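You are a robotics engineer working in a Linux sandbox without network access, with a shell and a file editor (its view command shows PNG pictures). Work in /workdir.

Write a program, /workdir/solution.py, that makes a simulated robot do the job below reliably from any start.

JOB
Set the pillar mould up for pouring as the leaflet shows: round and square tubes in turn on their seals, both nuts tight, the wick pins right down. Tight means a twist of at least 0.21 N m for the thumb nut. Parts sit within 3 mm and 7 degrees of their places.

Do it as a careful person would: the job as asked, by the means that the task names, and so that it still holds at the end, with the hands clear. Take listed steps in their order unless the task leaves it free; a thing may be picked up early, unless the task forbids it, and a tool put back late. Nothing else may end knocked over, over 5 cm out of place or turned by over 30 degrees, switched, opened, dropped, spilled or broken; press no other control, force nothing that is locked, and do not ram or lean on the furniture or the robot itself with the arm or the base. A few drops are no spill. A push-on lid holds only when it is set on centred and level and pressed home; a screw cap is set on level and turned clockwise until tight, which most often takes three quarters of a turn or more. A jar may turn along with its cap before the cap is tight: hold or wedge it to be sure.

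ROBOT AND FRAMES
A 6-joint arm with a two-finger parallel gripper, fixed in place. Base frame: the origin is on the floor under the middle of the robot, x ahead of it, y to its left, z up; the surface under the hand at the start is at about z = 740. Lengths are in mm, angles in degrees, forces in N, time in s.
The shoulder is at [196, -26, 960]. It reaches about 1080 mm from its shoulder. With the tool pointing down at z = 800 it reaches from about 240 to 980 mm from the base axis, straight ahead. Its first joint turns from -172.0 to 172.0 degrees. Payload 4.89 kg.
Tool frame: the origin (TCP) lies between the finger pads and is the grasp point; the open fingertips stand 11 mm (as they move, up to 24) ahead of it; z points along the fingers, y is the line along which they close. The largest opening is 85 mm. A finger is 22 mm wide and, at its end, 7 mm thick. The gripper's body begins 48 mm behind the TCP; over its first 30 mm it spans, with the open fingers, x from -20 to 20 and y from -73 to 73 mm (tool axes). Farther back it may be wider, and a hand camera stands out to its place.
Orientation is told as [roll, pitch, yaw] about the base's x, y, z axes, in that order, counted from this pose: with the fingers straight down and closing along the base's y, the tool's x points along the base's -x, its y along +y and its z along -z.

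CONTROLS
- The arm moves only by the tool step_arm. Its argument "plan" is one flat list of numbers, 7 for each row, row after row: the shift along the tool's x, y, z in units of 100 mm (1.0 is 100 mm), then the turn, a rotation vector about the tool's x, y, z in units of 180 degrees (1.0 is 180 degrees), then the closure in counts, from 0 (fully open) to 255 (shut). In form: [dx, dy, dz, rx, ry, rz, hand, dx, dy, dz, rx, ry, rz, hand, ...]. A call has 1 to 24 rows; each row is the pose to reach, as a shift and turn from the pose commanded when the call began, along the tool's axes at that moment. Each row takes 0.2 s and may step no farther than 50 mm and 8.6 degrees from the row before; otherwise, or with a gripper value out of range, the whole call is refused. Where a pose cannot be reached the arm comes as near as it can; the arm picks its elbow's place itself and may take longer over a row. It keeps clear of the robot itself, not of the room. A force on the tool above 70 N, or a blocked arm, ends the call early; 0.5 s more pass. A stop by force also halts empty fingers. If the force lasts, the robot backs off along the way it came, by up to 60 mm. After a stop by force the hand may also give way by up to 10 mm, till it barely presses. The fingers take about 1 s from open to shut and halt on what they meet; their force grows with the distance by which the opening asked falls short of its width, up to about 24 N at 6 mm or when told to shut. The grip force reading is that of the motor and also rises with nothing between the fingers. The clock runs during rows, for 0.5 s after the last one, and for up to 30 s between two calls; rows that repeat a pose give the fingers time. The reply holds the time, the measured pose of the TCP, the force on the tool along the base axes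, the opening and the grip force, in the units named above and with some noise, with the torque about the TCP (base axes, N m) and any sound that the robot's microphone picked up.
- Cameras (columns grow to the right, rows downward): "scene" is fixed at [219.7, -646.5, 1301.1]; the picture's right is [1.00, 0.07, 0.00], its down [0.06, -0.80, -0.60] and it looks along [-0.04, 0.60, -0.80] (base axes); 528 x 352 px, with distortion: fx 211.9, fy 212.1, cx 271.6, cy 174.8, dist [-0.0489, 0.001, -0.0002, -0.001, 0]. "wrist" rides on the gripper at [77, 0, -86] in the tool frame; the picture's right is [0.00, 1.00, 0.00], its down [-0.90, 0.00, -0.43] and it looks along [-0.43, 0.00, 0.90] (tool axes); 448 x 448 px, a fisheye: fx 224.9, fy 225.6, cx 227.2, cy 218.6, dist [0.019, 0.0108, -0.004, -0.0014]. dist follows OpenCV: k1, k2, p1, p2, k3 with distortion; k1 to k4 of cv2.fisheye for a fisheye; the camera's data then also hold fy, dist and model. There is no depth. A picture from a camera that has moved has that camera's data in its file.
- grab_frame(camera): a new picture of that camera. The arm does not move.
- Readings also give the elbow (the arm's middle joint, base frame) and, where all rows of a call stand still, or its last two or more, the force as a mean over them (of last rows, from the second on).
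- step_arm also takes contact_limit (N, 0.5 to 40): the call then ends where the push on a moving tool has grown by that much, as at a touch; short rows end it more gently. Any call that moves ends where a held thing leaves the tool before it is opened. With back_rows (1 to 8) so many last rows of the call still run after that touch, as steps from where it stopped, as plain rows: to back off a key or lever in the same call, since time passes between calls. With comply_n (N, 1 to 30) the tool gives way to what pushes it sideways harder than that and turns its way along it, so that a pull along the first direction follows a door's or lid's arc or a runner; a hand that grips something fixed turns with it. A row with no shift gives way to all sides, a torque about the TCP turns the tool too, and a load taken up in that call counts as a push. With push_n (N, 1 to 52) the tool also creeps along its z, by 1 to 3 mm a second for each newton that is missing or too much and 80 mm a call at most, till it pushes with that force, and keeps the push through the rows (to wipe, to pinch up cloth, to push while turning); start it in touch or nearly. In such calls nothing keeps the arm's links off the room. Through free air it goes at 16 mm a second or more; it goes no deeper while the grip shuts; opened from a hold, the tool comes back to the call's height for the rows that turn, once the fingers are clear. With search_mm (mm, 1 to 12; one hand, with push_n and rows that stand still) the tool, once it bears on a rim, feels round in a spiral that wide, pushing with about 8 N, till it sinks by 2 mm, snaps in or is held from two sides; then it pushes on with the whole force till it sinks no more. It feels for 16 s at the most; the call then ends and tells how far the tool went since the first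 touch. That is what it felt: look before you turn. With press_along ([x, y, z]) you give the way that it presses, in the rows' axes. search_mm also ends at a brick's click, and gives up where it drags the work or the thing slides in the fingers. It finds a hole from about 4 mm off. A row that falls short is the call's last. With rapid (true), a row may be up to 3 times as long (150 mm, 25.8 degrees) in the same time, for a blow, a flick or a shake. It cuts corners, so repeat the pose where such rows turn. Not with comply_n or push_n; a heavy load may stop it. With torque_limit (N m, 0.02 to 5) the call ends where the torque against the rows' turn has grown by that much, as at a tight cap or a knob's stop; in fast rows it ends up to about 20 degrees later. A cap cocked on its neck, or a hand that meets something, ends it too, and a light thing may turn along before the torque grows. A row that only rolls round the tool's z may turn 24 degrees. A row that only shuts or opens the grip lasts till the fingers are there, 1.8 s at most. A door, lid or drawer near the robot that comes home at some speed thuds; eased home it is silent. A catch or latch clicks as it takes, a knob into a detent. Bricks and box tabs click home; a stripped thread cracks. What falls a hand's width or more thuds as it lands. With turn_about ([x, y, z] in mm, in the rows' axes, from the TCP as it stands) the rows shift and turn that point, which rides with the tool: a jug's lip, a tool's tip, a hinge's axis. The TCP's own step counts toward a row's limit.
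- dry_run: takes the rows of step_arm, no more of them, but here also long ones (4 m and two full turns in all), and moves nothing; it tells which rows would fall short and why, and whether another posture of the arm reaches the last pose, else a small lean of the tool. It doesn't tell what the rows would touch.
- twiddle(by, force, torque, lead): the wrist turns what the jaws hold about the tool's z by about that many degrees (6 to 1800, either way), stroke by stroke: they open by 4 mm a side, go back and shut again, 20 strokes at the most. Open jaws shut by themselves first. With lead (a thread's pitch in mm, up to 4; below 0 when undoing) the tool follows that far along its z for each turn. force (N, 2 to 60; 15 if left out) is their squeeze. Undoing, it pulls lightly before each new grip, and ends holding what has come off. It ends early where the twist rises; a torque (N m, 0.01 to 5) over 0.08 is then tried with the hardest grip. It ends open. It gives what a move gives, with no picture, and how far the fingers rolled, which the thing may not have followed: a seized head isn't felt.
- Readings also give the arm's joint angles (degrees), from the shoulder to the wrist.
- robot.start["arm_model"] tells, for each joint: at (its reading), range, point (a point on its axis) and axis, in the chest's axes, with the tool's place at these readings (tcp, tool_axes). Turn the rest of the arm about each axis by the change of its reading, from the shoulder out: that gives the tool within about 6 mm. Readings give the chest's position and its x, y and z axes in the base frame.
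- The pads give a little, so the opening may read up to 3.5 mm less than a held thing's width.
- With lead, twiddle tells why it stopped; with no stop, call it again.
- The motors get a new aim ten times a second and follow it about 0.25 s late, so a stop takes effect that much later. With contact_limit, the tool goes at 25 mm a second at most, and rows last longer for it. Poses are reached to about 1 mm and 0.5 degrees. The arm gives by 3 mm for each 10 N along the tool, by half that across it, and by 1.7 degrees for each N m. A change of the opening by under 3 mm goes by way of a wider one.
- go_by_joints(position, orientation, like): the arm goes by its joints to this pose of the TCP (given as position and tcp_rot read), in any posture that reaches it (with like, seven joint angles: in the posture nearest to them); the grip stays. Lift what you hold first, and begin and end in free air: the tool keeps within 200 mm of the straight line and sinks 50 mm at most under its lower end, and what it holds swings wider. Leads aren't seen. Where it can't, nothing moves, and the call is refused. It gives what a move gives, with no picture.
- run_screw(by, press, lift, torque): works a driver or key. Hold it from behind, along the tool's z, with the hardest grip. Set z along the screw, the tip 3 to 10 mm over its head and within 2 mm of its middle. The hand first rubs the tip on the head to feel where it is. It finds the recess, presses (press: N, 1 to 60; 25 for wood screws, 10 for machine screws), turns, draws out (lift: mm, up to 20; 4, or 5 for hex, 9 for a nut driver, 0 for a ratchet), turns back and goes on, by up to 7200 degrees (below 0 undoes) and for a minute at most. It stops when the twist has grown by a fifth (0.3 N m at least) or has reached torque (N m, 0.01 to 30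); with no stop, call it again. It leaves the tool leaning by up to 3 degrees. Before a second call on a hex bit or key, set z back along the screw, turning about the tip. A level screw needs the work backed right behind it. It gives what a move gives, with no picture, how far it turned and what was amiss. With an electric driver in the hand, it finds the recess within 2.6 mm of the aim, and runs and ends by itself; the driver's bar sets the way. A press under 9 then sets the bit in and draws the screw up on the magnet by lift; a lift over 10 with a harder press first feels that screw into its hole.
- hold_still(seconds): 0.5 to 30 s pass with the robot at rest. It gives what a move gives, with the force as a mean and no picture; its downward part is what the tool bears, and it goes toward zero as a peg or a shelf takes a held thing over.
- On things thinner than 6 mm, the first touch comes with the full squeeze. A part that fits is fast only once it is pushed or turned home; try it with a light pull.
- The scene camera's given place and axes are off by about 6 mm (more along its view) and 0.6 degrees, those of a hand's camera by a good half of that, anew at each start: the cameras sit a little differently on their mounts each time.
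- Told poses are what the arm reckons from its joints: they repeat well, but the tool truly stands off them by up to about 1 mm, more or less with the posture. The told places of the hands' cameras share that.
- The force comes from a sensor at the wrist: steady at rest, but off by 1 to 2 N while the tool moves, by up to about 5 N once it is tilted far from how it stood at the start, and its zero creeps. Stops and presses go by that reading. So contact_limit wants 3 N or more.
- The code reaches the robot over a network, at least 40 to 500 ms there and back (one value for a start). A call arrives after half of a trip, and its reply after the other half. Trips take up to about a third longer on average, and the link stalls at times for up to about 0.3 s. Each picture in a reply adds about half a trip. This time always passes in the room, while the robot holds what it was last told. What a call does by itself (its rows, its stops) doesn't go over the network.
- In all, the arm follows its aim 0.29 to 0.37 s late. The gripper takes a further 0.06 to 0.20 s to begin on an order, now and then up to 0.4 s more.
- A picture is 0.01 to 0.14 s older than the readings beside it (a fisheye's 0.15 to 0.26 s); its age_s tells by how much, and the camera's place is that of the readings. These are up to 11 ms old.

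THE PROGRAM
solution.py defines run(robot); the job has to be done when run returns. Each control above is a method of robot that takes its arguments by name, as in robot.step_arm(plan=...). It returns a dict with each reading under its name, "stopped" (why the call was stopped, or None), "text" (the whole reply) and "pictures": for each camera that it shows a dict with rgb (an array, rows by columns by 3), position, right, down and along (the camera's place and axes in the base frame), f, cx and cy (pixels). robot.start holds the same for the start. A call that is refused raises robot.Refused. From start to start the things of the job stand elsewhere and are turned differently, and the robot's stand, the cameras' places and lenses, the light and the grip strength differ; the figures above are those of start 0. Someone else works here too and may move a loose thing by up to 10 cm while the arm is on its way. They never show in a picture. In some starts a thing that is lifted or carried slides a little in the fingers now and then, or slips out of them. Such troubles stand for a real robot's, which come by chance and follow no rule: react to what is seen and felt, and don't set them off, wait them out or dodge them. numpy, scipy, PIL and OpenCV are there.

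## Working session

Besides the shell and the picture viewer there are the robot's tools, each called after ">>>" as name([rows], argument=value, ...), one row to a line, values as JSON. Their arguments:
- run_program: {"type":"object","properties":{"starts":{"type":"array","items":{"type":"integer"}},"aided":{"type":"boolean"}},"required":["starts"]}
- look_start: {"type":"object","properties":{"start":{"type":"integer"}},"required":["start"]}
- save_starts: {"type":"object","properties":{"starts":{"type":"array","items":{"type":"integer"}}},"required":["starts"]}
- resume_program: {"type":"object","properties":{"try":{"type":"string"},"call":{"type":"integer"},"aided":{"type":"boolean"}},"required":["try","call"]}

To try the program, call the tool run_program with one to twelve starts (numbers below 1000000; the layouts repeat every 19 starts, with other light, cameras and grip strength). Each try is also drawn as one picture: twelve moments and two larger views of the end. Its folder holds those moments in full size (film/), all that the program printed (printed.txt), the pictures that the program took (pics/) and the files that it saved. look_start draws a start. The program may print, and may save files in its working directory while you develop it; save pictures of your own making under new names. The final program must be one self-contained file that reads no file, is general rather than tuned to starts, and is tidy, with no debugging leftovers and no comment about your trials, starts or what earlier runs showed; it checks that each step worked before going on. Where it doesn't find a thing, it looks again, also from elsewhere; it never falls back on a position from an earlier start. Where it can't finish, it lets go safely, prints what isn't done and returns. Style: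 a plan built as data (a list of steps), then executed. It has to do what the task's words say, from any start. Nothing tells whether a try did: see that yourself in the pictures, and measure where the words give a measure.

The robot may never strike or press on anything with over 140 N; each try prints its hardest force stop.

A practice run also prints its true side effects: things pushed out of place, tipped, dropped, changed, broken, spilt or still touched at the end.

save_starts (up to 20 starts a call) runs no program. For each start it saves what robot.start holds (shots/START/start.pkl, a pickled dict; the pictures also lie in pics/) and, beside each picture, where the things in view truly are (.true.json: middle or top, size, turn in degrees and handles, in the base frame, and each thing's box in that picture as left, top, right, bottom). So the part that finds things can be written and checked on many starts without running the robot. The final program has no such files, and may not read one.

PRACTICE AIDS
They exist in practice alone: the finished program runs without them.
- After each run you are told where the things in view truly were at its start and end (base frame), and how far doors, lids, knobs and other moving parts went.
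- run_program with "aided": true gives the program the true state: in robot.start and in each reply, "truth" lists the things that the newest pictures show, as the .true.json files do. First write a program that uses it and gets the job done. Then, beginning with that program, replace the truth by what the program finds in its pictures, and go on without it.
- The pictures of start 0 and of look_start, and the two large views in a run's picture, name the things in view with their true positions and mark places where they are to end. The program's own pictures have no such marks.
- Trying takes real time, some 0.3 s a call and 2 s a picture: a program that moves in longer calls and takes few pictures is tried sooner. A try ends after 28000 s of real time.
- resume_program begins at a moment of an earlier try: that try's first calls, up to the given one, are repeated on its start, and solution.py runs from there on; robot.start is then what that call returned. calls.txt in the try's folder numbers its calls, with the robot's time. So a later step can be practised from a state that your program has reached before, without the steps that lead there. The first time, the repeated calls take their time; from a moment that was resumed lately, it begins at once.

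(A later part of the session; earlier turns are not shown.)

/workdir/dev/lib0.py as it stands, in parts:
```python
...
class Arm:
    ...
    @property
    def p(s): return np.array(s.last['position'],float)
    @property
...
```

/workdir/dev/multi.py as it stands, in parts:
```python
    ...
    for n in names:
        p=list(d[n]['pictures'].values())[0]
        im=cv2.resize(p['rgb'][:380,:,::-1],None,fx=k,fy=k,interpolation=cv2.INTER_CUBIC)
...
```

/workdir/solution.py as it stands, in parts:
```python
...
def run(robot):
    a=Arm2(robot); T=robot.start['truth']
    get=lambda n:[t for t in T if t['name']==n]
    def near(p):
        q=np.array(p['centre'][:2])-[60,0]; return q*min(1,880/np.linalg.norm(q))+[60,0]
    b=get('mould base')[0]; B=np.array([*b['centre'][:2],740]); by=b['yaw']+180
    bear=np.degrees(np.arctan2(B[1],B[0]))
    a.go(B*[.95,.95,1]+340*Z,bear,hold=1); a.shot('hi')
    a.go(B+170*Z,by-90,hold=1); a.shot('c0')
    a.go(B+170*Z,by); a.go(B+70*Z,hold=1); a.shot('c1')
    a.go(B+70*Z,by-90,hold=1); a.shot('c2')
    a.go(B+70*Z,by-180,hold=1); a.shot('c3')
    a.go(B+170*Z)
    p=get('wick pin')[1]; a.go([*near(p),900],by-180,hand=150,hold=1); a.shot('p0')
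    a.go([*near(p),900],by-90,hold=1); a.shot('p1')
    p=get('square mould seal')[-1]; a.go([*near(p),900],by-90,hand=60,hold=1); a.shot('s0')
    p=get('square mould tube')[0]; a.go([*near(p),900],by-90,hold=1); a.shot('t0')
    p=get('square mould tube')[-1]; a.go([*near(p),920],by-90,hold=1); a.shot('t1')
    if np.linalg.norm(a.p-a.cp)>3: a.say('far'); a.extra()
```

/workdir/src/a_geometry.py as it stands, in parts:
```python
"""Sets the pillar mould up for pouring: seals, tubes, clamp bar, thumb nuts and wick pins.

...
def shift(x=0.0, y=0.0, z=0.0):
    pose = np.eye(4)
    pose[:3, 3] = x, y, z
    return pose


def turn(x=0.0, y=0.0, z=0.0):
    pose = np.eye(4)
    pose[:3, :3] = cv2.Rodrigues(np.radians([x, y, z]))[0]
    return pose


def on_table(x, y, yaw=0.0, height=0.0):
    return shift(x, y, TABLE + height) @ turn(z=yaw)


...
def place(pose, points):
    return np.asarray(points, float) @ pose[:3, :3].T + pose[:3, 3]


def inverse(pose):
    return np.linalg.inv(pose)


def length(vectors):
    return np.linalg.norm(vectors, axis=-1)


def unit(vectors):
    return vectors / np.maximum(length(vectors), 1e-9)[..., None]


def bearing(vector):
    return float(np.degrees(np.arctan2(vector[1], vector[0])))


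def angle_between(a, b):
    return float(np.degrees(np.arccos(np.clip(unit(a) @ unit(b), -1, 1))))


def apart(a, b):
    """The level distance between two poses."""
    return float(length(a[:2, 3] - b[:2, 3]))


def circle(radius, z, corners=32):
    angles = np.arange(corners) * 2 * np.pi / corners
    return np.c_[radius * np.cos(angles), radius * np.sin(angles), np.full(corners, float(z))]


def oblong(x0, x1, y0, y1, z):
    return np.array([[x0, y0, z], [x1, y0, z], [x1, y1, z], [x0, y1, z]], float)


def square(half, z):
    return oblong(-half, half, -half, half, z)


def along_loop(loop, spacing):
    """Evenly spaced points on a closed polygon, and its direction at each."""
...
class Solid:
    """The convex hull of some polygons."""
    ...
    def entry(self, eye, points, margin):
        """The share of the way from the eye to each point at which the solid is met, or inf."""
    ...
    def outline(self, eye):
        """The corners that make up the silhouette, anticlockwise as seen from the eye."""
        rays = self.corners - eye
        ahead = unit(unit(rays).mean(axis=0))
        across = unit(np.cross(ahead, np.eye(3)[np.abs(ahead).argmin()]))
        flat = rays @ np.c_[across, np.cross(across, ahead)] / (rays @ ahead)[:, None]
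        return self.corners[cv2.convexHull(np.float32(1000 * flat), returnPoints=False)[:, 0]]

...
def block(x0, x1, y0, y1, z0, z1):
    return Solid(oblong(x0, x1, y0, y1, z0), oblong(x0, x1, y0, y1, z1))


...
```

```bash
cd /workdir && cat > src/b_shapes.py <<'EOF'
# ---------------------------------------------------------------- the things and the hand

POCKETS = (-116.0, -58.0, 0.0, 58.0, 116.0)
STUDS = (-156.0, 156.0)
RACK_HOLES = (-90.0, -45.0, 0.0, 45.0, 90.0)


@dataclass(eq=False)
class Kind:
    """A shape, with its origin in the middle of its underside."""
    name: str
    shade: str              # what sets it off in a picture
    solids: list            # the pieces in that shade
    others: list = field(default_factory=list)
    openings: list = field(default_factory=list)    # rims that are darker inside than outside
    symmetry: float = 0.0   # the least turn that leaves it alike; 0 if it is round
    width: float = 0.0      # between the fingers
    tips: float = 0.0       # the height of the fingertips in a grasp

    @cached_property
    def skin(self):
        return np.vstack([solid.skin for solid in self.solids + self.others])

    @cached_property
    def height(self):
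        return self.skin[:, 2].max()

    def turns(self, step):
        """Turns about its axis that leave it alike."""
        return np.arange(0, 360, self.symmetry or step)


def seal(name, shade, section):
    boss = Solid(section(18.3, 13), section(18.3, 18), section(16, 21))
    return Kind(name, shade, [block(-23, 23, -23, 23, 0, 13), boss], symmetry=90, width=46, tips=4.5)


def tube(name, section, symmetry):
    return Kind(name, "metal", [Solid(section(21, 0), section(21, 65))], openings=[section(18.75, 65)],
                symmetry=symmetry, width=42, tips=43)


def pocket_walls():
    spans = [(-143, -139.5), (139.5, 143)] + [(x + 23.5, x + 34.5) for x in POCKETS[:-1]]
    return ([block(x0, x1, -27, 27, 14, 18.3) for x0, x1 in spans]
            + [block(-143, 143, y0, y0 + 3.5, 14, 18.3) for y0 in (-27, 23.5)])


BASE = Kind("mould base", "dark", pocket_walls(), symmetry=180,
            others=[block(-170, 170, -35, 35, 0, 13)] + [rod(3.8, 14, 120, x) for x in STUDS])
RACK = Kind("pin rack", "wood", [block(-110, 110, -12, 12, 6, 40), block(-110, 110, -24, 24, 0, 6)],
            symmetry=180)
ROUND_SEAL = seal("round seal", "red", circle)
SQUARE_SEAL = seal("square seal", "blue", square)
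ROUND_TUBE = tube("round tube", circle, 0)
SQUARE_TUBE = tube("square tube", square, 90)
BAR = Kind("clamp bar", "green", [block(-168, 168, -10, 10, 0, 14)], symmetry=180, width=20, tips=2.5,
           openings=[circle(2.6, 12.7, 12) + [x, 0, 0] for x in POCKETS])
NUT = Kind("thumb nut", "brass", [rod(14.7, 4.5, 15), rod(9, 0, 4.5)], openings=[circle(4, 15, 16)],
           width=29.3, tips=4.5)
PIN = Kind("wick pin", "dark", [rod(7, 85, 105)], others=[rod(1.9, 0, 85)], width=14, tips=88)


@dataclass(eq=False)
class Thing:
    kind: Kind
    pose: np.ndarray

    @property
    def middle(self):
        return place(self.pose, self.kind.solids[0].corners.mean(axis=0))

    @property
    def skin(self):
        return place(self.pose, self.kind.skin)


def fingertip(gap):
    """How far the fingertips stand ahead of the TCP."""
    return 24 - 57.15 * (0.9947 - np.sqrt(1 - (gap / 114.3 - 0.1028) ** 2))


@lru_cache(maxsize=None)
def gripper(gap):
    """The hand's shape in the tool frame: two fingers, two linkages, the body and the camera."""
    tip, half = fingertip(gap), gap / 2
    finger = [oblong(-11, 11, half, half + 8, tip), oblong(-11, 11, half, half + 15, tip - 38)]
    linkage = [oblong(-14, 14, half + 6, half + 22, tip - 36), oblong(-20, 20, half + 6, half + 31, tip - 45),
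               oblong(-20, 20, 5, 63 + gap / 8.5, -70), oblong(-20, 20, 5, 63 + gap / 8.5, -100)]
    sides = [Solid(*[loop * [1, side, 1] for loop in loops]) for loops in (finger, linkage) for side in (1, -1)]
    return Kind("gripper", "dark", sides + [rod(42, -240, -75)], others=[block(50, 102, -25, 25, -125, -60)])


EOF
cat > src/c_vision.py <<'EOF'
# ---------------------------------------------------------------- pictures

SHADES = {
    "red": lambda r, g, b: r - g - np.abs(g - b),
    "blue": lambda r, g, b: 1.3 * (b - np.maximum(r, g)),
    "green": lambda r, g, b: 2 * (g - r - np.maximum(b - g, 0)),
    "brass": lambda r, g, b: np.minimum(r, g) - b,
    "wood": lambda r, g, b: 2 * np.minimum(r - g, g - b),
    "dark": lambda r, g, b: -(r + g + b) / 3,
    "metal": lambda r, g, b: -(r + g + b) / 3,
}


class View:
    """A picture of the fisheye camera on the hand. The mount corrects the camera's told place."""

    def __init__(self, picture, hand, mount):
        self.told = shift(*picture["position"])
        axes = np.c_[picture["right"], picture["down"], picture["along"]]
        self.told[:3, :3] = Rotation.from_matrix(axes).as_matrix()
        self.focal = np.array([picture["f"], picture["fy"]])
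        self.centre = np.array([picture["cx"], picture["cy"]])
        self.lens = np.r_[np.array(picture["dist"])[3::-1], 1]
        self.hand = hand
        self.rgb = balanced(picture["rgb"])
        self.shades = {name: rule(*cv2.split(self.rgb)) for name, rule in SHADES.items()}
        self.remount(mount)

    def remount(self, mount):
        self.camera = self.told @ mount
        self.eye = self.camera[:3, 3]

    def project(self, points):
        rays = (points - self.eye) @ self.camera[:3, :3]
        aside = np.maximum(np.hypot(rays[..., 0], rays[..., 1]), 1e-9)
        angle = np.minimum(np.arctan2(aside, rays[..., 2]), 1.4)
        radius = angle * np.polyval(self.lens, angle ** 2)
        return rays[..., :2] * (radius / aside)[..., None] * self.focal + self.centre

    def within(self, pixels):
        size = np.array(self.rgb.shape[1::-1])
        return ((pixels > 4) & (pixels < size - 5)).all(axis=-1) & (length((pixels - self.centre) / self.focal) < 1.08)

    @cached_property
    def clear_of_hand(self):
        mask = np.ones(self.rgb.shape[:2], np.float32)
        eye = place(inverse(self.hand.pose), self.eye)
        for solid in self.hand.kind.solids:
            skin = place(self.hand.pose, solid.skin[solid.skin[:, 2] > eye[2]])
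            cv2.fillConvexPoly(mask, cv2.convexHull(np.int32(np.round(self.project(skin)))), 0)
        return cv2.erode(mask, np.ones((5, 5)))

    def shows(self, points, things=()):
        """Which of the points are in the picture and hidden neither by the hand nor by the things."""
        pixels = self.project(points)
        seen = self.within(pixels) & (sample(self.clear_of_hand, pixels[None])[0] > 0.5)
        for thing in things:
            local = place(inverse(thing.pose), np.vstack([self.eye, points]))
            for solid in thing.kind.solids + thing.kind.others:
                seen &= (1 - solid.entry(local[0], local[1:], 1.0)) * length(points - self.eye) < 4
        return seen


def balanced(rgb):
    """The picture scaled so that the table, its largest light and colourless part, reads 1."""
    rgb = np.float32(rgb)
    pixels = rgb[::4, ::4].reshape(-1, 3)
    light = pixels[pixels.min(axis=1) >= np.percentile(pixels.min(axis=1), 75)]
    return rgb / np.maximum(np.median(light, axis=0), 1)


def sample(image, pixels, method=cv2.INTER_LINEAR):
    return cv2.remap(image, np.float32(pixels), None, method, borderMode=cv2.BORDER_REPLICATE)


class Edges:
    """The edges that some things should show in a view, and the edges that the picture has near them."""
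    STEP = 0.25     # pixels between the samples across an edge
    SHARP = 0.025   # the change of shade per pixel that counts as a full edge

    def __init__(self, view, things, others=(), metal=False, steepest=90):
        self.view = view
        found = [edge for thing in things for edge in self.expected(thing, [*things, *others], metal)]
        points, directions, shades, self.total = zip(*found)
        self.total = sum(self.total)
        points, directions, shades = np.vstack(points), np.vstack(directions), np.concatenate(shades)
        keep = unit(view.eye - points)[:, 2] > np.cos(np.radians(steepest)) if steepest < 90 else slice(None)
        self.points, self.shades = points[keep], shades[keep]
        self.pixels = view.project(self.points)
        self.normals = unit(view.project(self.points + 0.1 * directions[keep]) - self.pixels)[:, ::-1] * [-1, 1]

    def expected(self, thing, things, metal):
        kind = thing.kind
        eye = place(inverse(thing.pose), self.view.eye)
        loops = [(loop, "dark", None) for loop in kind.openings if eye[2] > loop[0, 2]]
        if kind.shade != "metal" or metal:
            loops += [(solid.outline(eye), kind.shade, solid) for solid in kind.solids]
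        yield np.empty((0, 3)), np.empty((0, 3)), np.empty(0, str), 1
        for loop, shade, own in loops:
            points, directions = along_loop(loop, 2 + np.ptp(loop[:, 0]) / 70)
            free = np.ones(len(points), bool)
            for solid in kind.solids:
                if own not in (None, solid):
                    free &= np.isinf(solid.entry(eye, points, 0.7))
            for solid in kind.others:
                free &= solid.entry(eye, points, 0.5) > 1
            points, directions = place(thing.pose, points[free]), directions[free] @ thing.pose[:3, :3].T
            seen = self.view.shows(points, [other for other in things if other is not thing]) if free.any() else []
            yield points[seen], directions[seen], np.full(int(np.sum(seen)), shade), len(points)

    def scan(self, reach):
        """Marks the picture's edges up to so many pixels from each expected one."""
        self.offsets = np.arange(-reach, reach + self.STEP, self.STEP)
        spots = self.pixels[:, None] + self.offsets[:, None] * self.normals[:, None]
        slope = np.zeros(spots.shape[:2], np.float32)
        for shade in set(self.shades):
            rows = self.shades == shade
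            values = sample(self.view.shades[shade], spots[rows], cv2.INTER_CUBIC)
            fall = -ndimage.gaussian_filter1d(values, 0.7 / self.STEP, axis=1, order=1) / self.STEP
            slope[rows] = np.abs(fall) if shade == "metal" else fall
        crest = (slope == ndimage.maximum_filter1d(slope, 7, axis=1)) & (slope > 0.3 * self.SHARP)
        self.marks = crest * np.tanh(slope / self.SHARP)

    def across(self, motion):
        """How far a motion of the things takes each edge across itself, in pixels."""
        return ((self.view.project(place(motion, self.points)) - self.pixels) * self.normals).sum(axis=1)

    def nearest(self, offsets, width):
        """The marked edge that best matches each offset, and how well it does, from 0 to 1."""
        match = self.marks * np.exp(-((self.offsets - offsets[:, None]) / width) ** 4)
        return self.offsets[match.argmax(axis=1)], match.max(axis=1)

    def support(self, offsets, width):
        """How well each row of offsets agrees with the marks."""
        spread = ndimage.maximum_filter1d(self.marks, 1 + 2 * int(width / 2 / self.STEP), axis=1)
        spread = ndimage.gaussian_filter1d(spread, width / 3 / self.STEP, axis=1)
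        index = np.clip(np.rint((offsets - self.offsets[0]) / self.STEP), 0, len(self.offsets) - 1)
        return spread[np.arange(len(self.points)), index.astype(int)].mean(axis=1)


@dataclass
class Fit:
    pose: np.ndarray
    quality: float = 0.0    # the share of the visible edges that the picture bears out
    seen: float = 0.0       # the share of the edges that is visible


def motion_in(frame, amounts):
    """Shifts along and turns about a frame's axes, as a motion in the base frame."""
    return frame @ shift(*amounts[:3]) @ turn(*amounts[3:6]) @ inverse(frame)


def fit(view, things, frame, spans, others=(), metal=False):
    """Moves the things as one, within the spans along and about a frame's axes, till they match the view.

    Gives the first thing's pose."""
    spans = np.array(spans, float)
    free = np.eye(6)[spans > 0]
    spans = spans[spans > 0]
    amounts = np.zeros(len(spans))
    for search in (spans, spans / 4, None):
        done = motion_in(frame, amounts @ free)
        edges = Edges(view, [Thing(thing.kind, done @ thing.pose) for thing in things], others, metal)
        if len(edges.points) < 8:
            return Fit(things[0].pose)
        rates = np.array([10 * edges.across(motion_in(frame, (amounts + step) @ free) @ inverse(done))
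                          for step in 0.1 * np.eye(len(spans))])
        offsets = np.zeros(len(edges.points))
        step = np.zeros(len(spans))
        if search is None:
            edges.scan(4)
        else:
            reach = search * np.abs(rates).max(axis=1)
            edges.scan(min(np.ceil(length(reach)) + 4, 70))
            counts = np.clip(np.ceil(reach / 1.2), 1, int(6000 ** (1 / len(spans)) / 2)).astype(int)
            grid = np.stack(np.meshgrid(*[np.arange(-n, n + 1) / n for n in counts]), -1).reshape(-1, len(spans))
            support = edges.support(grid * search @ rates, max(1.6, (reach / counts).max()))
            step = grid[np.argmax(support - 0.02 * length(grid))] * search
        for width in (2.0, 1.3, 1.0):
            offsets, match = edges.nearest(step @ rates, width)
            stay = 0.5 / spans ** 2
            step = np.linalg.solve(rates * match @ rates.T + np.diag(stay), rates @ (match * offsets) - stay * amounts)
        amounts = amounts + step
    quality = edges.nearest(step @ rates, 1.5)[1].mean()
    return Fit(motion_in(frame, amounts @ free) @ things[0].pose, quality, len(edges.points) / edges.total)


def fit_level(view, things, reach, twist, others=()):
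    """A fit for things that can only have slid and turned on what they stand on."""
    twist = twist if things[0].kind.symmetry else 0
    return fit(view, things, shift(*things[0].middle), (reach, reach, 0, 0, 0, twist), others)


EOF
cat > dev/t.py <<'EOF'
import sys,glob,pickle,time
for f in sorted(glob.glob('/workdir/src/[a-y]_*.py')): exec(compile(open(f).read(),f,'exec'))
_c={}
def load(run):
    if run not in _c: _c[run]=pickle.load(open(glob.glob(f'/workdir/runs/{run}*/shots.pkl' if len(run)==3 else f'/workdir/runs/{run}/shots.pkl')[0],'rb'))
    return _c[run]
def campose(p):
    T=shift(*p['position']); T[:3,:3]=Rotation.from_matrix(np.c_[p['right'],p['down'],p['along']]).as_matrix(); return T
def toolpose(r):
    T=shift(*r['position']); T[:3,:3]=Rotation.from_euler('xyz',r['tcp_rot'],degrees=True).as_matrix()@np.diag([-1.,1,-1]); return T
_x=np.load('/workdir/dev/x1.npy'); M1=shift(*_x[9:12])@turn(*-_x[12:15])
def getview(run,name,mount=None,gap=None):
    s=load(run)[name]; st=int(run.split('start')[1]) if 'start' in run else 1
    d=pickle.load(open(f'/workdir/shots/{st}/start.pkl','rb'))
    rel=inverse(campose(d['pictures']['wrist']))@toolpose(d)
    p=s['pictures']['wrist']
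    if mount is None: mount=M1 if st==1 else np.eye(4)
    v=View(p,Thing(gripper(round(s.get('gap',85) if gap is None else gap)),campose(p)@rel),mount); v.raw=p['rgb']; v.truth=s.get('truth'); v.name=name
    return v
KN={'mould base':BASE,'round mould seal':ROUND_SEAL,'square mould seal':SQUARE_SEAL,'round mould tube':ROUND_TUBE,'square mould tube':SQUARE_TUBE,'clamp bar':BAR,'thumb nut':NUT,'wick pin':PIN,'pin holder':RACK}
def truth(T):
    return [Thing(KN[t['name']],on_table(*t['centre'][:2],t.get('yaw',0),t['foot_top_z'][0]-740)) for t in T if t['name'] in KN]
def draw(v,things,k=3,metal=False,hand=True,text=''):
    im=cv2.resize(np.uint8(np.clip(v.rgb[:,:,::-1],0,1.3)**.8*205),None,fx=k,fy=k,interpolation=cv2.INTER_CUBIC)
    if hand:
        m=cv2.resize(v.clear_of_hand,None,fx=k,fy=k)>.5
        im[cv2.morphologyEx(np.uint8(m),cv2.MORPH_GRADIENT,np.ones((2,2)))>0]=(255,255,0)
    for t in things:
        e=Edges(v,[t],[o for o in things if o is not t],metal)
        for p,n in zip(e.pixels,e.normals):
            q=(p+.5)*k-.5
            cv2.circle(im,tuple(np.int32(np.round(q*4))),4,(0,255,255) if t.kind is not NUT else (255,0,255),-1,cv2.LINE_AA,2)
    cv2.putText(im,text,(5,25),0,.8,(0,0,255),2)
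    return im
def sheet(ims,c=3,name='a'):
    ims=list(ims)
    while len(ims)%c and len(ims)>c: ims.append(ims[0]*0)
    cv2.imwrite(f'/workdir/v/{name}.png',np.vstack([np.hstack(ims[i:i+c]) for i in range(0,len(ims),c)]))
def xyw(T): return np.round([T[0,3],T[1,3],T[2,3]-740,bearing(T[:3,0])],2)
np.set_printoptions(suppress=True,linewidth=200,precision=2)
EOF
cat > /tmp/e1.py <<'EOF'
exec(open('/workdir/dev/t.py').read())
ims=[]
for run,n,g in [('004','h0',85),('004','h150',35),('004','h255',0),('005','t1a',None),('007','b0',None),('004','p0',85)]:
    v=getview(run,n,gap=g); th=truth(v.truth); out=[]
    for t in th:
        t0=time.time(); f=fit_level(v,[t],8,10,[o for o in th if o is not t])
        if f.seen>0 and n in('h0','t1a','b0','p0'): print(n,t.kind.name,xyw(f.pose)-xyw(t.pose),'q %.2f seen %.2f'%(f.quality,f.seen),'%.2fs'%(time.time()-t0))
        out.append(Thing(t.kind,f.pose))
    ims.append(draw(v,out,1.5)[:570])
sheet(ims)
EOF
python3 /tmp/e1.py
```

```text
h0 mould base [ 0.7   0.65  0.   -0.37] q 0.99 seen 0.28 0.07s
h0 wick pin [-0.44  0.7   0.    0.  ] q 0.82 seen 0.64 0.01s
h0 wick pin [-2.14  0.05  0.    0.  ] q 0.77 seen 0.97 0.01s
h0 wick pin [-0.38  0.02  0.    0.  ] q 0.74 seen 0.97 0.01s
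h0 square seal [-0.54  1.08  0.    1.2 ] q 0.88 seen 0.98 0.01s
h0 wick pin [-2.15 -1.07  0.    0.  ] q 0.75 seen 0.97 0.01s
h0 wick pin [-0.1  -0.72  0.    0.  ] q 0.81 seen 0.72 0.01s
t1a mould base [ 0.61  0.44  0.   -0.12] q 0.94 seen 0.12 0.05s
t1a round seal [-0.3   1.14  0.    0.37] q 0.92 seen 0.99 0.02s
t1a square tube [-0.21  1.52  0.   -0.22] q 0.71 seen 0.98 0.01s
t1a round tube [-0.18  1.38  0.    0.  ] q 0.16 seen 0.98 0.01s
t1a clamp bar [0.52 0.04 0.   0.33] q 0.93 seen 0.26 0.03s
b0 mould base [-0.16  0.05  0.   -0.19] q 0.54 seen 0.16 0.06s
b0 round seal [ 0.46  1.06  0.   -1.52] q 0.84 seen 0.13 0.01s
b0 clamp bar [ 0.07  1.54  0.   -0.07] q 0.69 seen 0.90 0.08s
p0 wick pin [-0.2   1.73  0.    0.  ] q 0.74 seen 0.97 0.01s
p0 wick pin [-1.54  0.67  0.    0.  ] q 0.84 seen 0.97 0.01s
p0 wick pin [0.45 0.98 0.   0.  ] q 0.97 seen 0.97 0.01s
p0 square seal [-0.48  1.84  0.   -0.98] q 0.94 seen 0.54 0.01s
p0 wick pin [-1.93  0.76  0.    0.  ] q 0.83 seen 0.97 0.01s
p0 wick pin [0.88 0.17 0.   0.  ] q 0.75 seen 0.97 0.01s
```

View /workdir/v/a.png

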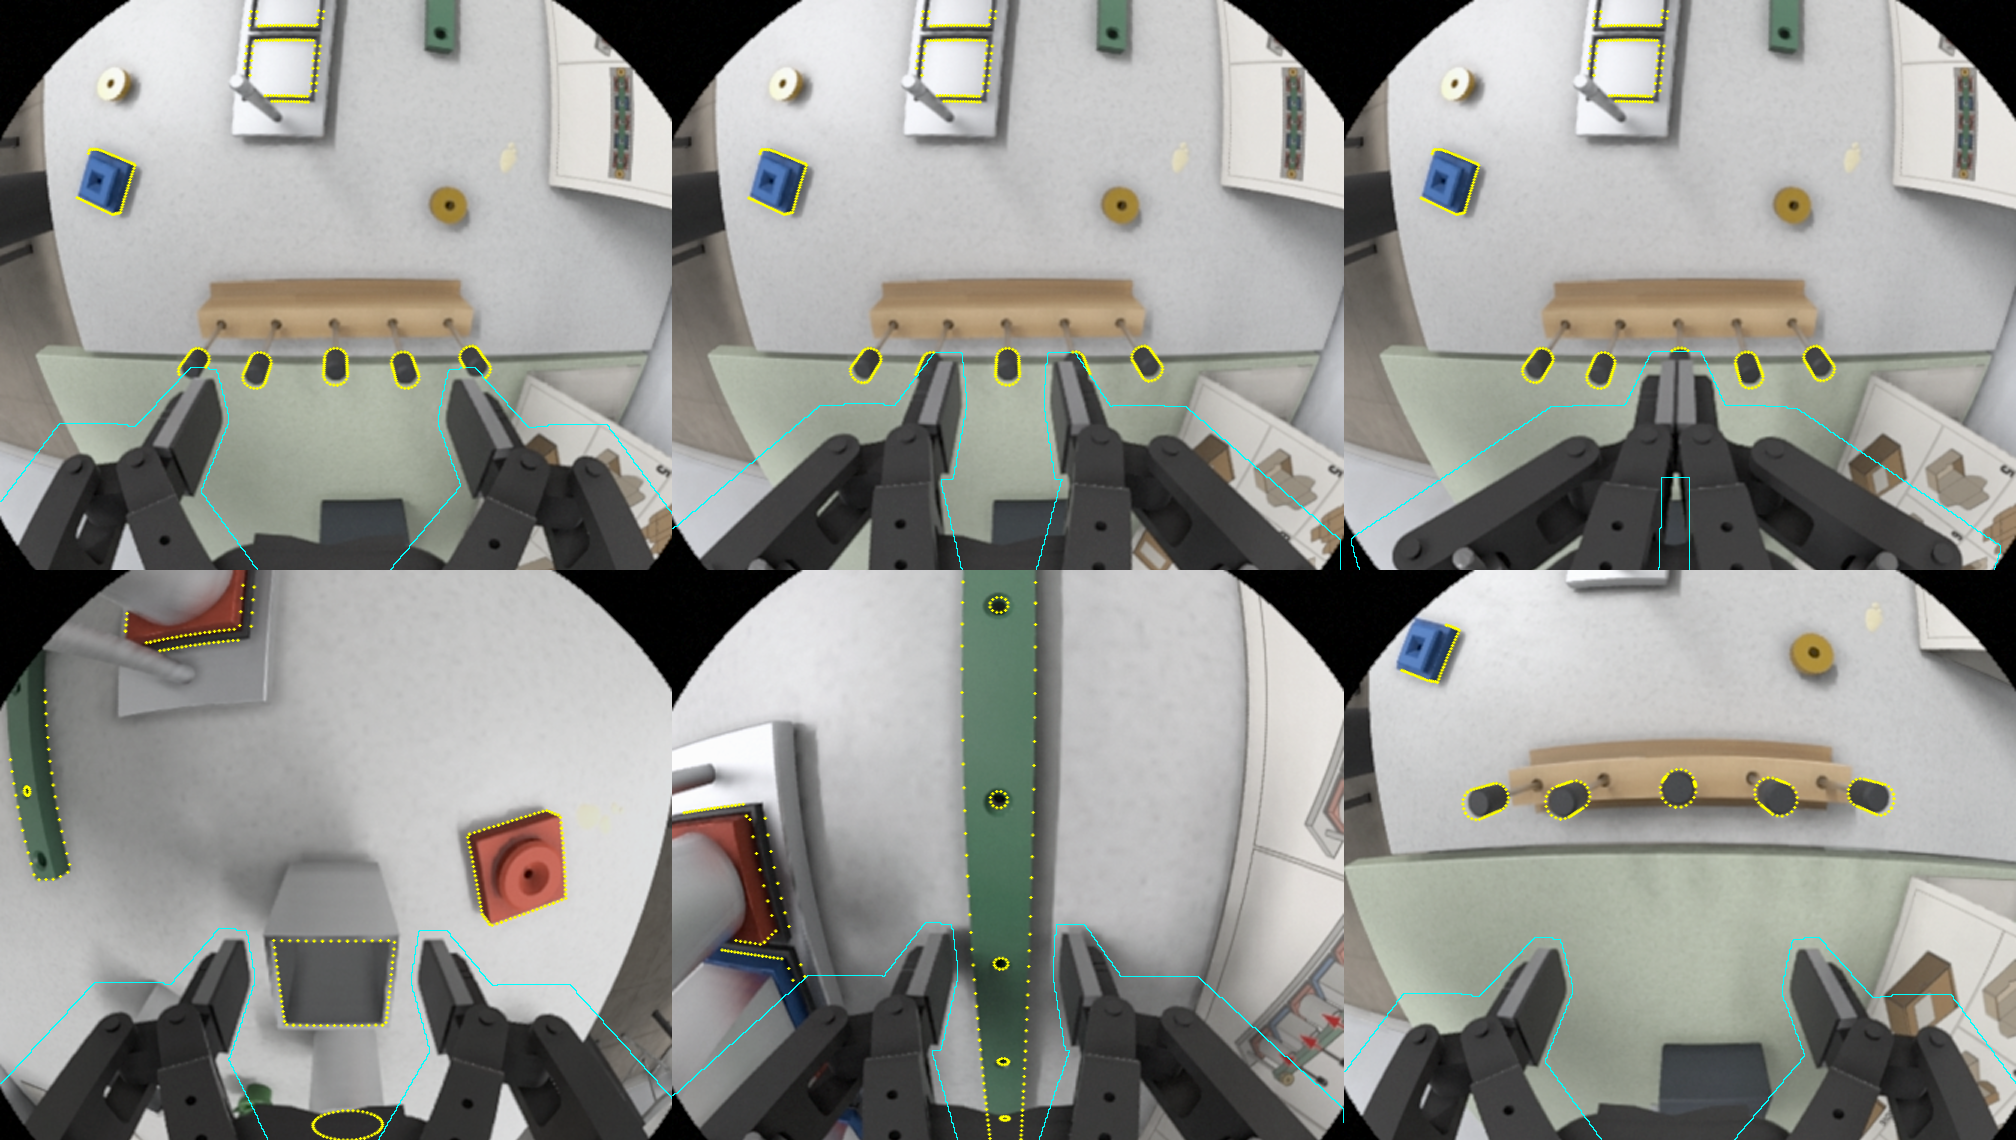

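```bash
cd /workdir && python3 - <<'EOF'
import re
s=open('src/b_shapes.py').read()
a=s.index("    linkage = ["); b=s.index("\n\n",a)
s=s[:a]+'''    linkage = [oblong(-11, 11, half + 6, half + 20, tip - 36), oblong(-14, 14, half + 6, half + 31, tip - 46),
               oblong(-20, 20, 10, 63 + gap / 8.5, -70), oblong(-20, 20, 10, 63 + gap / 8.5, -100)]
    sides = [Solid(*[loop * [1, side, 1] for loop in loops]) for loops in (finger, linkage) for side in (1, -1)]
    body = [block(-20, 20, -35, 35, -80, -50), rod(42, -240, -68)]
    return Kind("gripper", "dark", sides + body, others=[block(50, 102, -25, 25, -125, -60)])'''+s[b:]
open('src/b_shapes.py','w').write(s)
s=open('src/c_vision.py').read()
s=s.replace('''"brass": lambda r, g, b: np.minimum(r, g) - b,''','''"brass": lambda r, g, b: np.minimum(r, g) - b + np.maximum(r - 1.15, 0),''')
open('src/c_vision.py','w').write(s)
EOF
cat > src/d_finding.py <<'EOF'
# ---------------------------------------------------------------- finding things

@dataclass
class Pattern:
    """Pairs of points on a level plane: a thing's shade is strong at the first of each and weak at the second."""
    height: float
    strong: np.ndarray
    weak: np.ndarray
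    turn_step: float = 15
    cell: float = 2.5
    thicken: int = 1


def dots(loop, count):
    return along_loop(loop, length(np.roll(loop, 1, axis=0) - loop).sum() / (count + 0.01))[0]


def ringed(section, height, strong, weak, count=16):
    return Pattern(height, dots(section(strong, 0), count), dots(section(weak, 0), count))


def striped(height, half_length, weak):
    sides = list(itertools.product(np.linspace(-half_length, half_length, 9), (-weak, weak)))
    ends = [-half_length, half_length] * 3
    strong = [(x, 0, 0) for x, _ in sides] + [(x, 0, 0) for x in ends]
    weak = [(x, y, 0) for x, y in sides] + [(x + np.sign(x) * 1.5 * weak, 0, 0) for x in ends]
    return Pattern(height, np.array(strong), np.array(weak), turn_step=4, cell=4)


def pocket_dots(half):
    return np.vstack([dots(square(half, 0), 12) + [x, 0, 0] for x in POCKETS])


PATTERNS = {
    BASE: Pattern(17, pocket_dots(25.5), pocket_dots(11), turn_step=3, cell=3, thicken=3),
    RACK: striped(25, 98, 42),
    BAR: striped(10, 158, 20),
    ROUND_SEAL: ringed(square, 10, 19, 32),
    SQUARE_SEAL: ringed(square, 10, 19, 32),
    NUT: ringed(circle, 12, 11, 21),
    ROUND_TUBE: ringed(circle, 65, 15, 21),
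    SQUARE_TUBE: ringed(square, 65, 15, 21),
}


def spot(view, kind, around, radius, count):
    """Rough poses of things on the table that may be of a kind, the likeliest first."""
    pattern = PATTERNS[kind]
    margin = int(max(length(pattern.weak).max(), length(pattern.strong).max()) / pattern.cell) + 2
    size = 2 * int(radius / pattern.cell) + 1
    axis = (np.arange(size + 2 * margin) - size // 2 - margin) * pattern.cell
    plane = np.stack(np.meshgrid(around[0] + axis, around[1] + axis, TABLE + pattern.height), -1)[:, :, 0]
    pixels = view.project(plane)
    shade = cv2.dilate(sample(view.shades[kind.shade], pixels), np.ones((pattern.thicken,) * 2)) / 0.15
    usable = view.within(pixels) & (sample(view.clear_of_hand, pixels) > 0.5) & (unit(view.eye - plane)[..., 2] > 0.5)

    def at(image, offset):
        return image[offset[1]:offset[1] + size, offset[0]:offset[0] + size]

    yaws = np.arange(0, kind.symmetry or 1, pattern.turn_step)
    scores = np.zeros((len(yaws), size, size), np.float32)
    for score, yaw in zip(scores, yaws):
        strong, weak = (margin + np.rint(place(turn(z=yaw), points) / pattern.cell).astype(int)
                        for points in (pattern.strong, pattern.weak))
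        for a, b in zip(strong, weak):
            score += np.clip(at(shade, a) - at(shade, b), -1, 1) * (at(usable, a) & at(usable, b))
    scores = ndimage.gaussian_filter(scores / len(pattern.weak), (0.5, 0.7, 0.7), mode=("wrap", "nearest", "nearest"))
    best = scores.max(axis=0)
    poses = []
    while len(poses) < count and best.max() > 0.5:
        row, column = np.unravel_index(best.argmax(), best.shape)
        poses.append(on_table(*plane[row + margin, column + margin, :2], yaws[scores[:, row, column].argmax()]))
        cv2.circle(best, (int(column), int(row)), int(32 / pattern.cell), 0, -1)
    return poses


def calibrate(views, base, mount):
    """The base's pose and the camera's mount that make the pocket walls agree in all the views."""
    def unpack(amounts):
        return base @ shift(*amounts[:2]) @ turn(z=amounts[2]), mount @ shift(*amounts[3:6]) @ turn(*amounts[6:])

    def errors(amounts):
        pose, trial = unpack(amounts)
        misses = [amounts[3:6] / 10, amounts[6:]]
        for view, points, pixels, normals in sightings:
            view.remount(trial)
            misses.append(((view.project(place(pose, points)) - pixels) * normals).sum(axis=1))
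        return np.concatenate(misses)

    amounts = np.zeros(9)
    for width in (3.0, 2.0, 1.3):
        sightings = []
        for view in views:
            pose, trial = unpack(amounts)
            view.remount(trial)
            if not amounts.any():
                pose = fit(view, [Thing(BASE, pose)], pose, (10, 10, 6, 0, 0, 2)).pose
            edges = Edges(view, [Thing(BASE, pose)], steepest=45)
            edges.scan(5)
            offsets, match = edges.nearest(np.zeros(len(edges.points)), width)
            pixels = edges.pixels + offsets[:, None] * edges.normals
            good = match > 0.4
            sightings.append((view, place(inverse(pose), edges.points[good]), pixels[good], edges.normals[good]))
        amounts = least_squares(errors, amounts, loss="soft_l1", f_scale=0.3, max_nfev=15).x
    return *unpack(amounts), np.median(np.abs(errors(amounts)))


EOF
cat > /tmp/e2.py <<'EOF'
exec(open('/workdir/dev/t.py').read())
cal={}
for st in (0,2,5,6,11,13):
    run=f'009_start{st}'
    v=getview(run,'hi'); t0=time.time()
    ps=spot(v,BASE,v.eye,450,3); t1=time.time()
    fs=[fit_level(v,[Thing(BASE,p)],10,4) for p in ps]
    f=max(fs,key=lambda f:f.quality*f.seen)
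    vs=[getview(run,n) for n in ('c0','c1','c2','c3')]; t2=time.time()
    B,M,e=calibrate(vs,f.pose,np.eye(4)); t3=time.time()
    B2,M2,e2=calibrate(vs+[v],B,M)
    tr=[t for t in truth(v.truth) if t.kind is BASE][0]
    print(st,[(round(f.quality,2),round(f.seen,2)) for f in fs],xyw(tr.pose),xyw(f.pose),xyw(B),M[:3,3],Rotation.from_matrix(M[:3,:3]).as_rotvec(degrees=True),'%.2f'%e,'t %.1f %.1f'%(t1-t0,t3-t2))
    print('     ',xyw(B2),M2[:3,3],Rotation.from_matrix(M2[:3,:3]).as_rotvec(degrees=True),'%.2f'%e2,[ (xyw(fit(w,[Thing(BASE,B2)],B2,(3,3,3,0,0,1)).pose)-xyw(B2)) for w in vs+[v]])
    cal[st]=(B2,M2)
vs=[getview('004',n) for n in ('b-49','b41','b100','b-139','bl','bl2','bl3')]
B,M,e=calibrate(vs,on_table(658,-411,41),np.eye(4)); cal[1]=(B,M)
print(xyw(B),M[:3,3],Rotation.from_matrix(M[:3,:3]).as_rotvec(degrees=True),e)
pickle.dump(cal,open('/workdir/dev/cal.pkl','wb'))
EOF
python3 /tmp/e2.py
```

```text
0 [(np.float64(0.94), 1.0), (np.float64(0.77), 1.0), (np.float64(0.77), 1.0)] [ 482. -385.    0. -135.] [ 480.91 -384.92    0.     44.6 ] [ 481.78 -386.38    0.     44.55] [-1.19 -4.03  5.9 ] [-0.55  0.02  0.01] 0.26 t 0.6 0.5
      [ 481.78 -386.39    0.     45.23] [-2.17 -4.19  5.87] [-0.61  0.33 -0.6 ] 0.25 [array([ 0.11, -0.14, -0.25,  0.02]), array([ 0.01, -0.01,  0.02, -0.04]), array([-0.27,  0.32,  0.64,  0.01]), array([ 0.01, -0.01,  0.03,  0.03]), array([-0.13,  0.07,  0.21,  0.02])]
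2 [(np.float64(1.0), 1.0), (np.float64(0.79), 1.0), (np.float64(0.79), 1.0)] [ 722. -310.    0. -134.] [ 721.36 -307.96    0.     46.01] [ 721.93 -308.8     0.     45.97] [-1.46  0.55  1.37] [0.07 0.06 0.04] 0.26 t 0.4 0.5
      [ 721.93 -308.8     0.     46.43] [-2.09  0.28  1.29] [-0.03  0.27 -0.37] 0.25 [array([ 0.14, -0.15, -0.13,  0.08]), array([ 0.01, -0.07,  0.  , -0.06]), array([-0.01,  0.25,  0.32, -0.03]), array([-0.04,  0.06, -0.05, -0.04]), array([-0.08,  0.02, -0.2 ,  0.01])]
5 [(np.float64(1.0), 1.0), (np.float64(0.79), 1.0), (np.float64(0.79), 1.0)] [ 537. -330.    0. -131.] [ 540.23 -332.05    0.     48.71] [ 536.68 -329.87    0.     48.8 ] [ 0.32 -0.33 -0.38] [ 0.44 -0.03 -0.05] 0.26 t 0.4 0.6
      [ 536.67 -329.86    0.     48.87] [ 0.24 -0.15 -0.32] [ 0.5  -0.01 -0.12] 0.25 [array([ 0.11, -0.21, -0.53,  0.  ]), array([ 0.09,  0.06,  0.54, -0.04]), array([-0.09,  0.2 ,  0.23,  0.06]), array([0.  , 0.  , 0.14, 0.02]), array([ 0.06, -0.06,  0.04, -0.03])]
6 [(np.float64(1.0), 1.0), (np.float64(0.84), 1.0), (np.float64(0.8), 1.0)] [ 635. -437.    0. -119.] [ 627.86 -439.32    0.     61.09] [ 634.2  -437.64    0.     60.94] [1.15 3.63 2.93] [-0.04  0.42  0.15] 0.25 t 0.4 0.4
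      [ 634.19 -437.64    0.     61.49] [0.43 3.75 2.97] [ 0.01  0.66 -0.33] 0.24 [array([-0.13,  0.09,  0.11,  0.02]), array([ 0.09,  0.02,  0.08, -0.04]), array([-0.14,  0.09,  0.24, -0.03]), array([ 0.  , -0.05,  0.09, -0.01]), array([ 0.04, -0.03, -0.02,  0.07])]
11 [(np.float64(1.0), 1.0), (np.float64(0.83), 1.0), (np.float64(0.79), 1.0)] [ 751. -345.    0. -132.] [ 751.36 -341.64    0.     48.19] [ 749.71 -344.      0.     48.11] [-2.8  -3.44 -0.24] [-0.36  0.06  0.11] 0.25 t 0.4 0.4
      [ 749.71 -344.      0.     47.32] [-1.67 -3.59 -0.29] [-0.4  -0.3   0.82] 0.25 [array([-0.03, -0.07,  0.05,  0.08]), array([ 0.06, -0.02,  0.22, -0.04]), array([-0.03,  0.29,  0.47, -0.04]), array([-0.01,  0.  , -0.06, -0.01]), array([ 0.  ,  0.02, -0.24, -0.04])]
13 [(np.float64(0.95), 1.0), (np.float64(0.79), 1.0), (np.float64(0.79), 1.0)] [ 490. -365.    0. -143.] [ 493.88 -366.69    0.     36.99] [ 491.51 -365.62    0.     36.87] [-1.15 -2.96  5.35] [ 0.12 -0.02  0.07] 0.25 t 0.4 0.5
      [ 491.52 -365.62    0.     37.71] [-2.3  -3.12  5.3 ] [ 0.06  0.35 -0.68] 0.25 [array([ 0.06, -0.06,  0.11,  0.03]), array([-0.07,  0.  , -0.22,  0.  ]), array([-0.03,  0.05,  0.2 , -0.01]), array([ 0.01,  0.08, -0.11, -0.03]), array([ 0.  ,  0.02, -0.34,  0.05])]
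[ 658.36 -411.36    0.     40.73] [2.2  2.29 1.9 ] [ 0.05  0.37 -0.04] 0.25302852509147117
```

```bash
cd /workdir && cat > /tmp/e3.py <<'EOF'
exec(open('/workdir/dev/t.py').read())
cal=pickle.load(open('/workdir/dev/cal.pkl','rb'))
from collections import defaultdict
stat=defaultdict(lambda:defaultdict(list)); ims=[]; tt=defaultdict(float); nv=0
for st in (0,2,5,6,11,13):
    run=f'009_start{st}'; B,M=cal[st]
    T=[]
    for n in load(run):
        for t in truth(load(run)[n]['truth']):
            if not any(o.kind is t.kind and apart(o.pose,t.pose)<5 for o in T): T.append(t)
    for n in ('hi','c0','p0','p1','s0','t0','t1'):
        v=getview(run,n,M); out=[]; nv+=1
        for k in PATTERNS:
            if k is BASE: continue
            t0=time.time(); got=[]
            for p in spot(v,k,v.eye,480 if n=='hi' else 300,8 if k not in (BAR,RACK) else 2):
                f=fit_level(v,[Thing(k,p)],7 if k not in (BAR,RACK) else 14,15 if k not in (BAR,RACK) else 4,[Thing(BASE,B)])
                m=[t for t in T if t.kind is k and apart(t.pose,f.pose)<6]
                steep=angle_between(v.eye-f.pose[:3,3],UP)
                stat[k.name]['T' if m else 'F'].append((round(f.quality,2),round(f.seen,2),round(steep),st,n,tuple(np.int32(place(inverse(B),f.pose[:3,3])[:2]).tolist()),round(apart(m[0].pose,f.pose),1) if m else [t.kind.name[:8] for t in T if apart(t.pose,f.pose)<15]))
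                got+=m
                if f.quality>.6: out.append(Thing(k,f.pose))
            tt[k.name]+=time.time()-t0
            for t in T:
                if t.kind is k and t not in got and angle_between(v.eye-t.pose[:3,3],UP)<45:
                    e=Edges(v,[t],[o for o in T if o is not t])
                    if len(e.points)/e.total>.8: stat[k.name]['miss'].append((st,n))
        if n in('hi',): ims.append(draw(v,out,1.45,text=f'{st}{n}')[:480])
for k,s in stat.items():
    q=np.array([x[0] for x in s['T']]+[1]); e=np.array([x[-1] for x in s['T']]+[0])
    print(k,'t %.2f'%(tt[k]/nv),len(q),'q',np.percentile(q,[0,5,20,50]),'err',np.percentile(e,[50,90,100]),'miss',s['miss'],'nF',len(s['F']))
    print('   ',str(sorted(s['F'],reverse=True)[:8]).replace('np.float64',''))
sheet(ims)
EOF
python3 /tmp/e3.py
```

```text
pin rack t 0.10 1 q [1. 1. 1. 1.] err [0. 0. 0.] miss [] nF 66
    [((0.98), 0.99, 38, 6, 'hi', (-317, 95), ['wick pin']), ((0.98), 0.99, 36, 2, 'hi', (-319, -41), ['wick pin']), ((0.97), 0.99, 37, 13, 'hi', (-310, -49), ['wick pin']), ((0.97), 0.99, 35, 11, 'hi', (-288, -47), ['wick pin']), ((0.97), 0.99, 35, 0, 'hi', (-273, -32), ['wick pin']), ((0.97), 0.99, 21, 5, 'p0', (-308, 44), ['wick pin']), ((0.97), 0.99, 20, 2, 'p0', (-319, -38), ['wick pin']), ((0.96), 0.99, 35, 5, 'hi', (-309, 43), ['wick pin'])]
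clamp bar t 0.09 4 q [0.94 0.94 0.95 0.96] err [1.75 4.18 5.2 ] miss [] nF 34
    [((0.98), 0.9, 48, 13, 't1', (-41, -106), []), ((0.98), 0.81, 37, 13, 'c0', (-41, -104), []), ((0.95), 0.99, 31, 6, 'hi', (-75, -133), []), ((0.95), 0.82, 41, 6, 'c0', (-75, -133), []), ((0.94), 0.99, 26, 13, 'hi', (-41, -104), []), ((0.94), 0.59, 46, 2, 'c0', (-86, -170), []), ((0.91), 0.99, 12, 5, 's0', (-139, 228), []), ((0.9), 0.99, 22, 5, 'hi', (-141, 226), [])]
round seal t 0.05 74 q [0.64 0.71 0.84 0.95] err [2.05 4.27 5.6 ] miss [(11, 't0')] nF 22
    [((0.99), 0.95, 45, 11, 't1', (-4, 140), ['round se']), ((0.98), 0.99, 51, 11, 't0', (-76, 164), ['round se']), ((0.98), 0.99, 44, 11, 't0', (-8, 139), ['round se']), ((0.62), 0.58, 55, 13, 'hi', (575, 145), []), ((0.57), 0.55, 52, 11, 't1', (595, 47), []), ((0.48), 0.99, 56, 11, 'hi', (575, 43), []), ((0.48), 0.99, 52, 11, 't1', (581, -33), []), ((0.48), 0.99, 10, 0, 'hi', (58, 83), [])]
square seal t 0.05 53 q [0.6  0.71 0.77 0.91] err [2.   4.26 5.  ] miss [(11, 'hi')] nF 69
    [((0.98), 0.65, 39, 11, 'c0', (-158, 214), ['square s']), ((0.98), 0.58, 42, 11, 't1', (57, 214), ['square s']), ((0.95), 0.99, 20, 11, 'hi', (-158, 213), ['square s']), ((0.55), 0.99, 12, 0, 'hi', (72, 88), []), ((0.46), 0.99, 54, 0, 'hi', (548, -23), []), ((0.46), 0.99, 12, 2, 'hi', (44, 100), []), ((0.46), 0.98, 46, 5, 's0', (-368, 25), []), ((0.44), 0.99, 55, 11, 'hi', (546, 3), [])]
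thumb nut t 0.04 6 q [0.87 0.88 0.91 0.94] err [3.3  3.95 4.  ] miss [] nF 108
    [((1.0), 0.59, 48, 6, 'c0', (-260, -35), []), ((1.0), 0.54, 46, 6, 'p1', (-258, -31), []), ((1.0), 0.37, 58, 0, 's0', (-178, -157), []), ((0.99), 0.98, 3, 6, 'p0', (-225, 134), []), ((0.99), 0.98, 2, 13, 'p0', (-228, 0), []), ((0.98), 0.98, 43, 6, 'c0', (-226, 130), []), ((0.98), 0.46, 38, 6, 's0', (-225, 132), []), ((0.97), 0.98, 44, 13, 'c0', (-228, -3), [])]
round tube t 0.06 49 q [0.89 0.91 0.94 0.97] err [2.   4.06 5.6 ] miss [] nF 275
    [((0.91), 0.98, 46, 2, 'hi', (255, -219), ['square t']), ((0.86), 0.98, 49, 5, 'hi', (90, -369), []), ((0.77), 0.98, 33, 0, 'hi', (246, 13), ['square t']), ((0.77), 0.6, 43, 11, 'p0', (-218, -236), []), ((0.76), 0.98, 37, 6, 'p1', (-123, 166), []), ((0.76), 0.98, 32, 2, 'hi', (219, 92), ['square t']), ((0.76), 0.72, 42, 0, 'p1', (-56, 86), []), ((0.75), 0.98, 49, 13, 'c0', (232, -94), ['square t'])]
square tube t 0.08 25 q [0.71 0.74 0.86 0.97] err [2.   3.52 4.3 ] miss [] nF 309
    [((0.96), 0.98, 20, 5, 's0', (-107, 140), []), ((0.96), 0.98, 18, 11, 'c0', (-57, 141), []), ((0.96), 0.98, 13, 5, 'c0', (-1, 136), []), ((0.95), 0.98, 20, 6, 'p0', (-174, 213), []), ((0.94), 0.98, 14, 13, 's0', (-138, 187), []), ((0.92), 0.98, 24, 0, 'c0', (-102, 126), []), ((0.92), 0.98, 23, 0, 's0', (-73, 144), []), ((0.92), 0.98, 1, 13, 'hi', (-38, 112), ['round se'])]
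```

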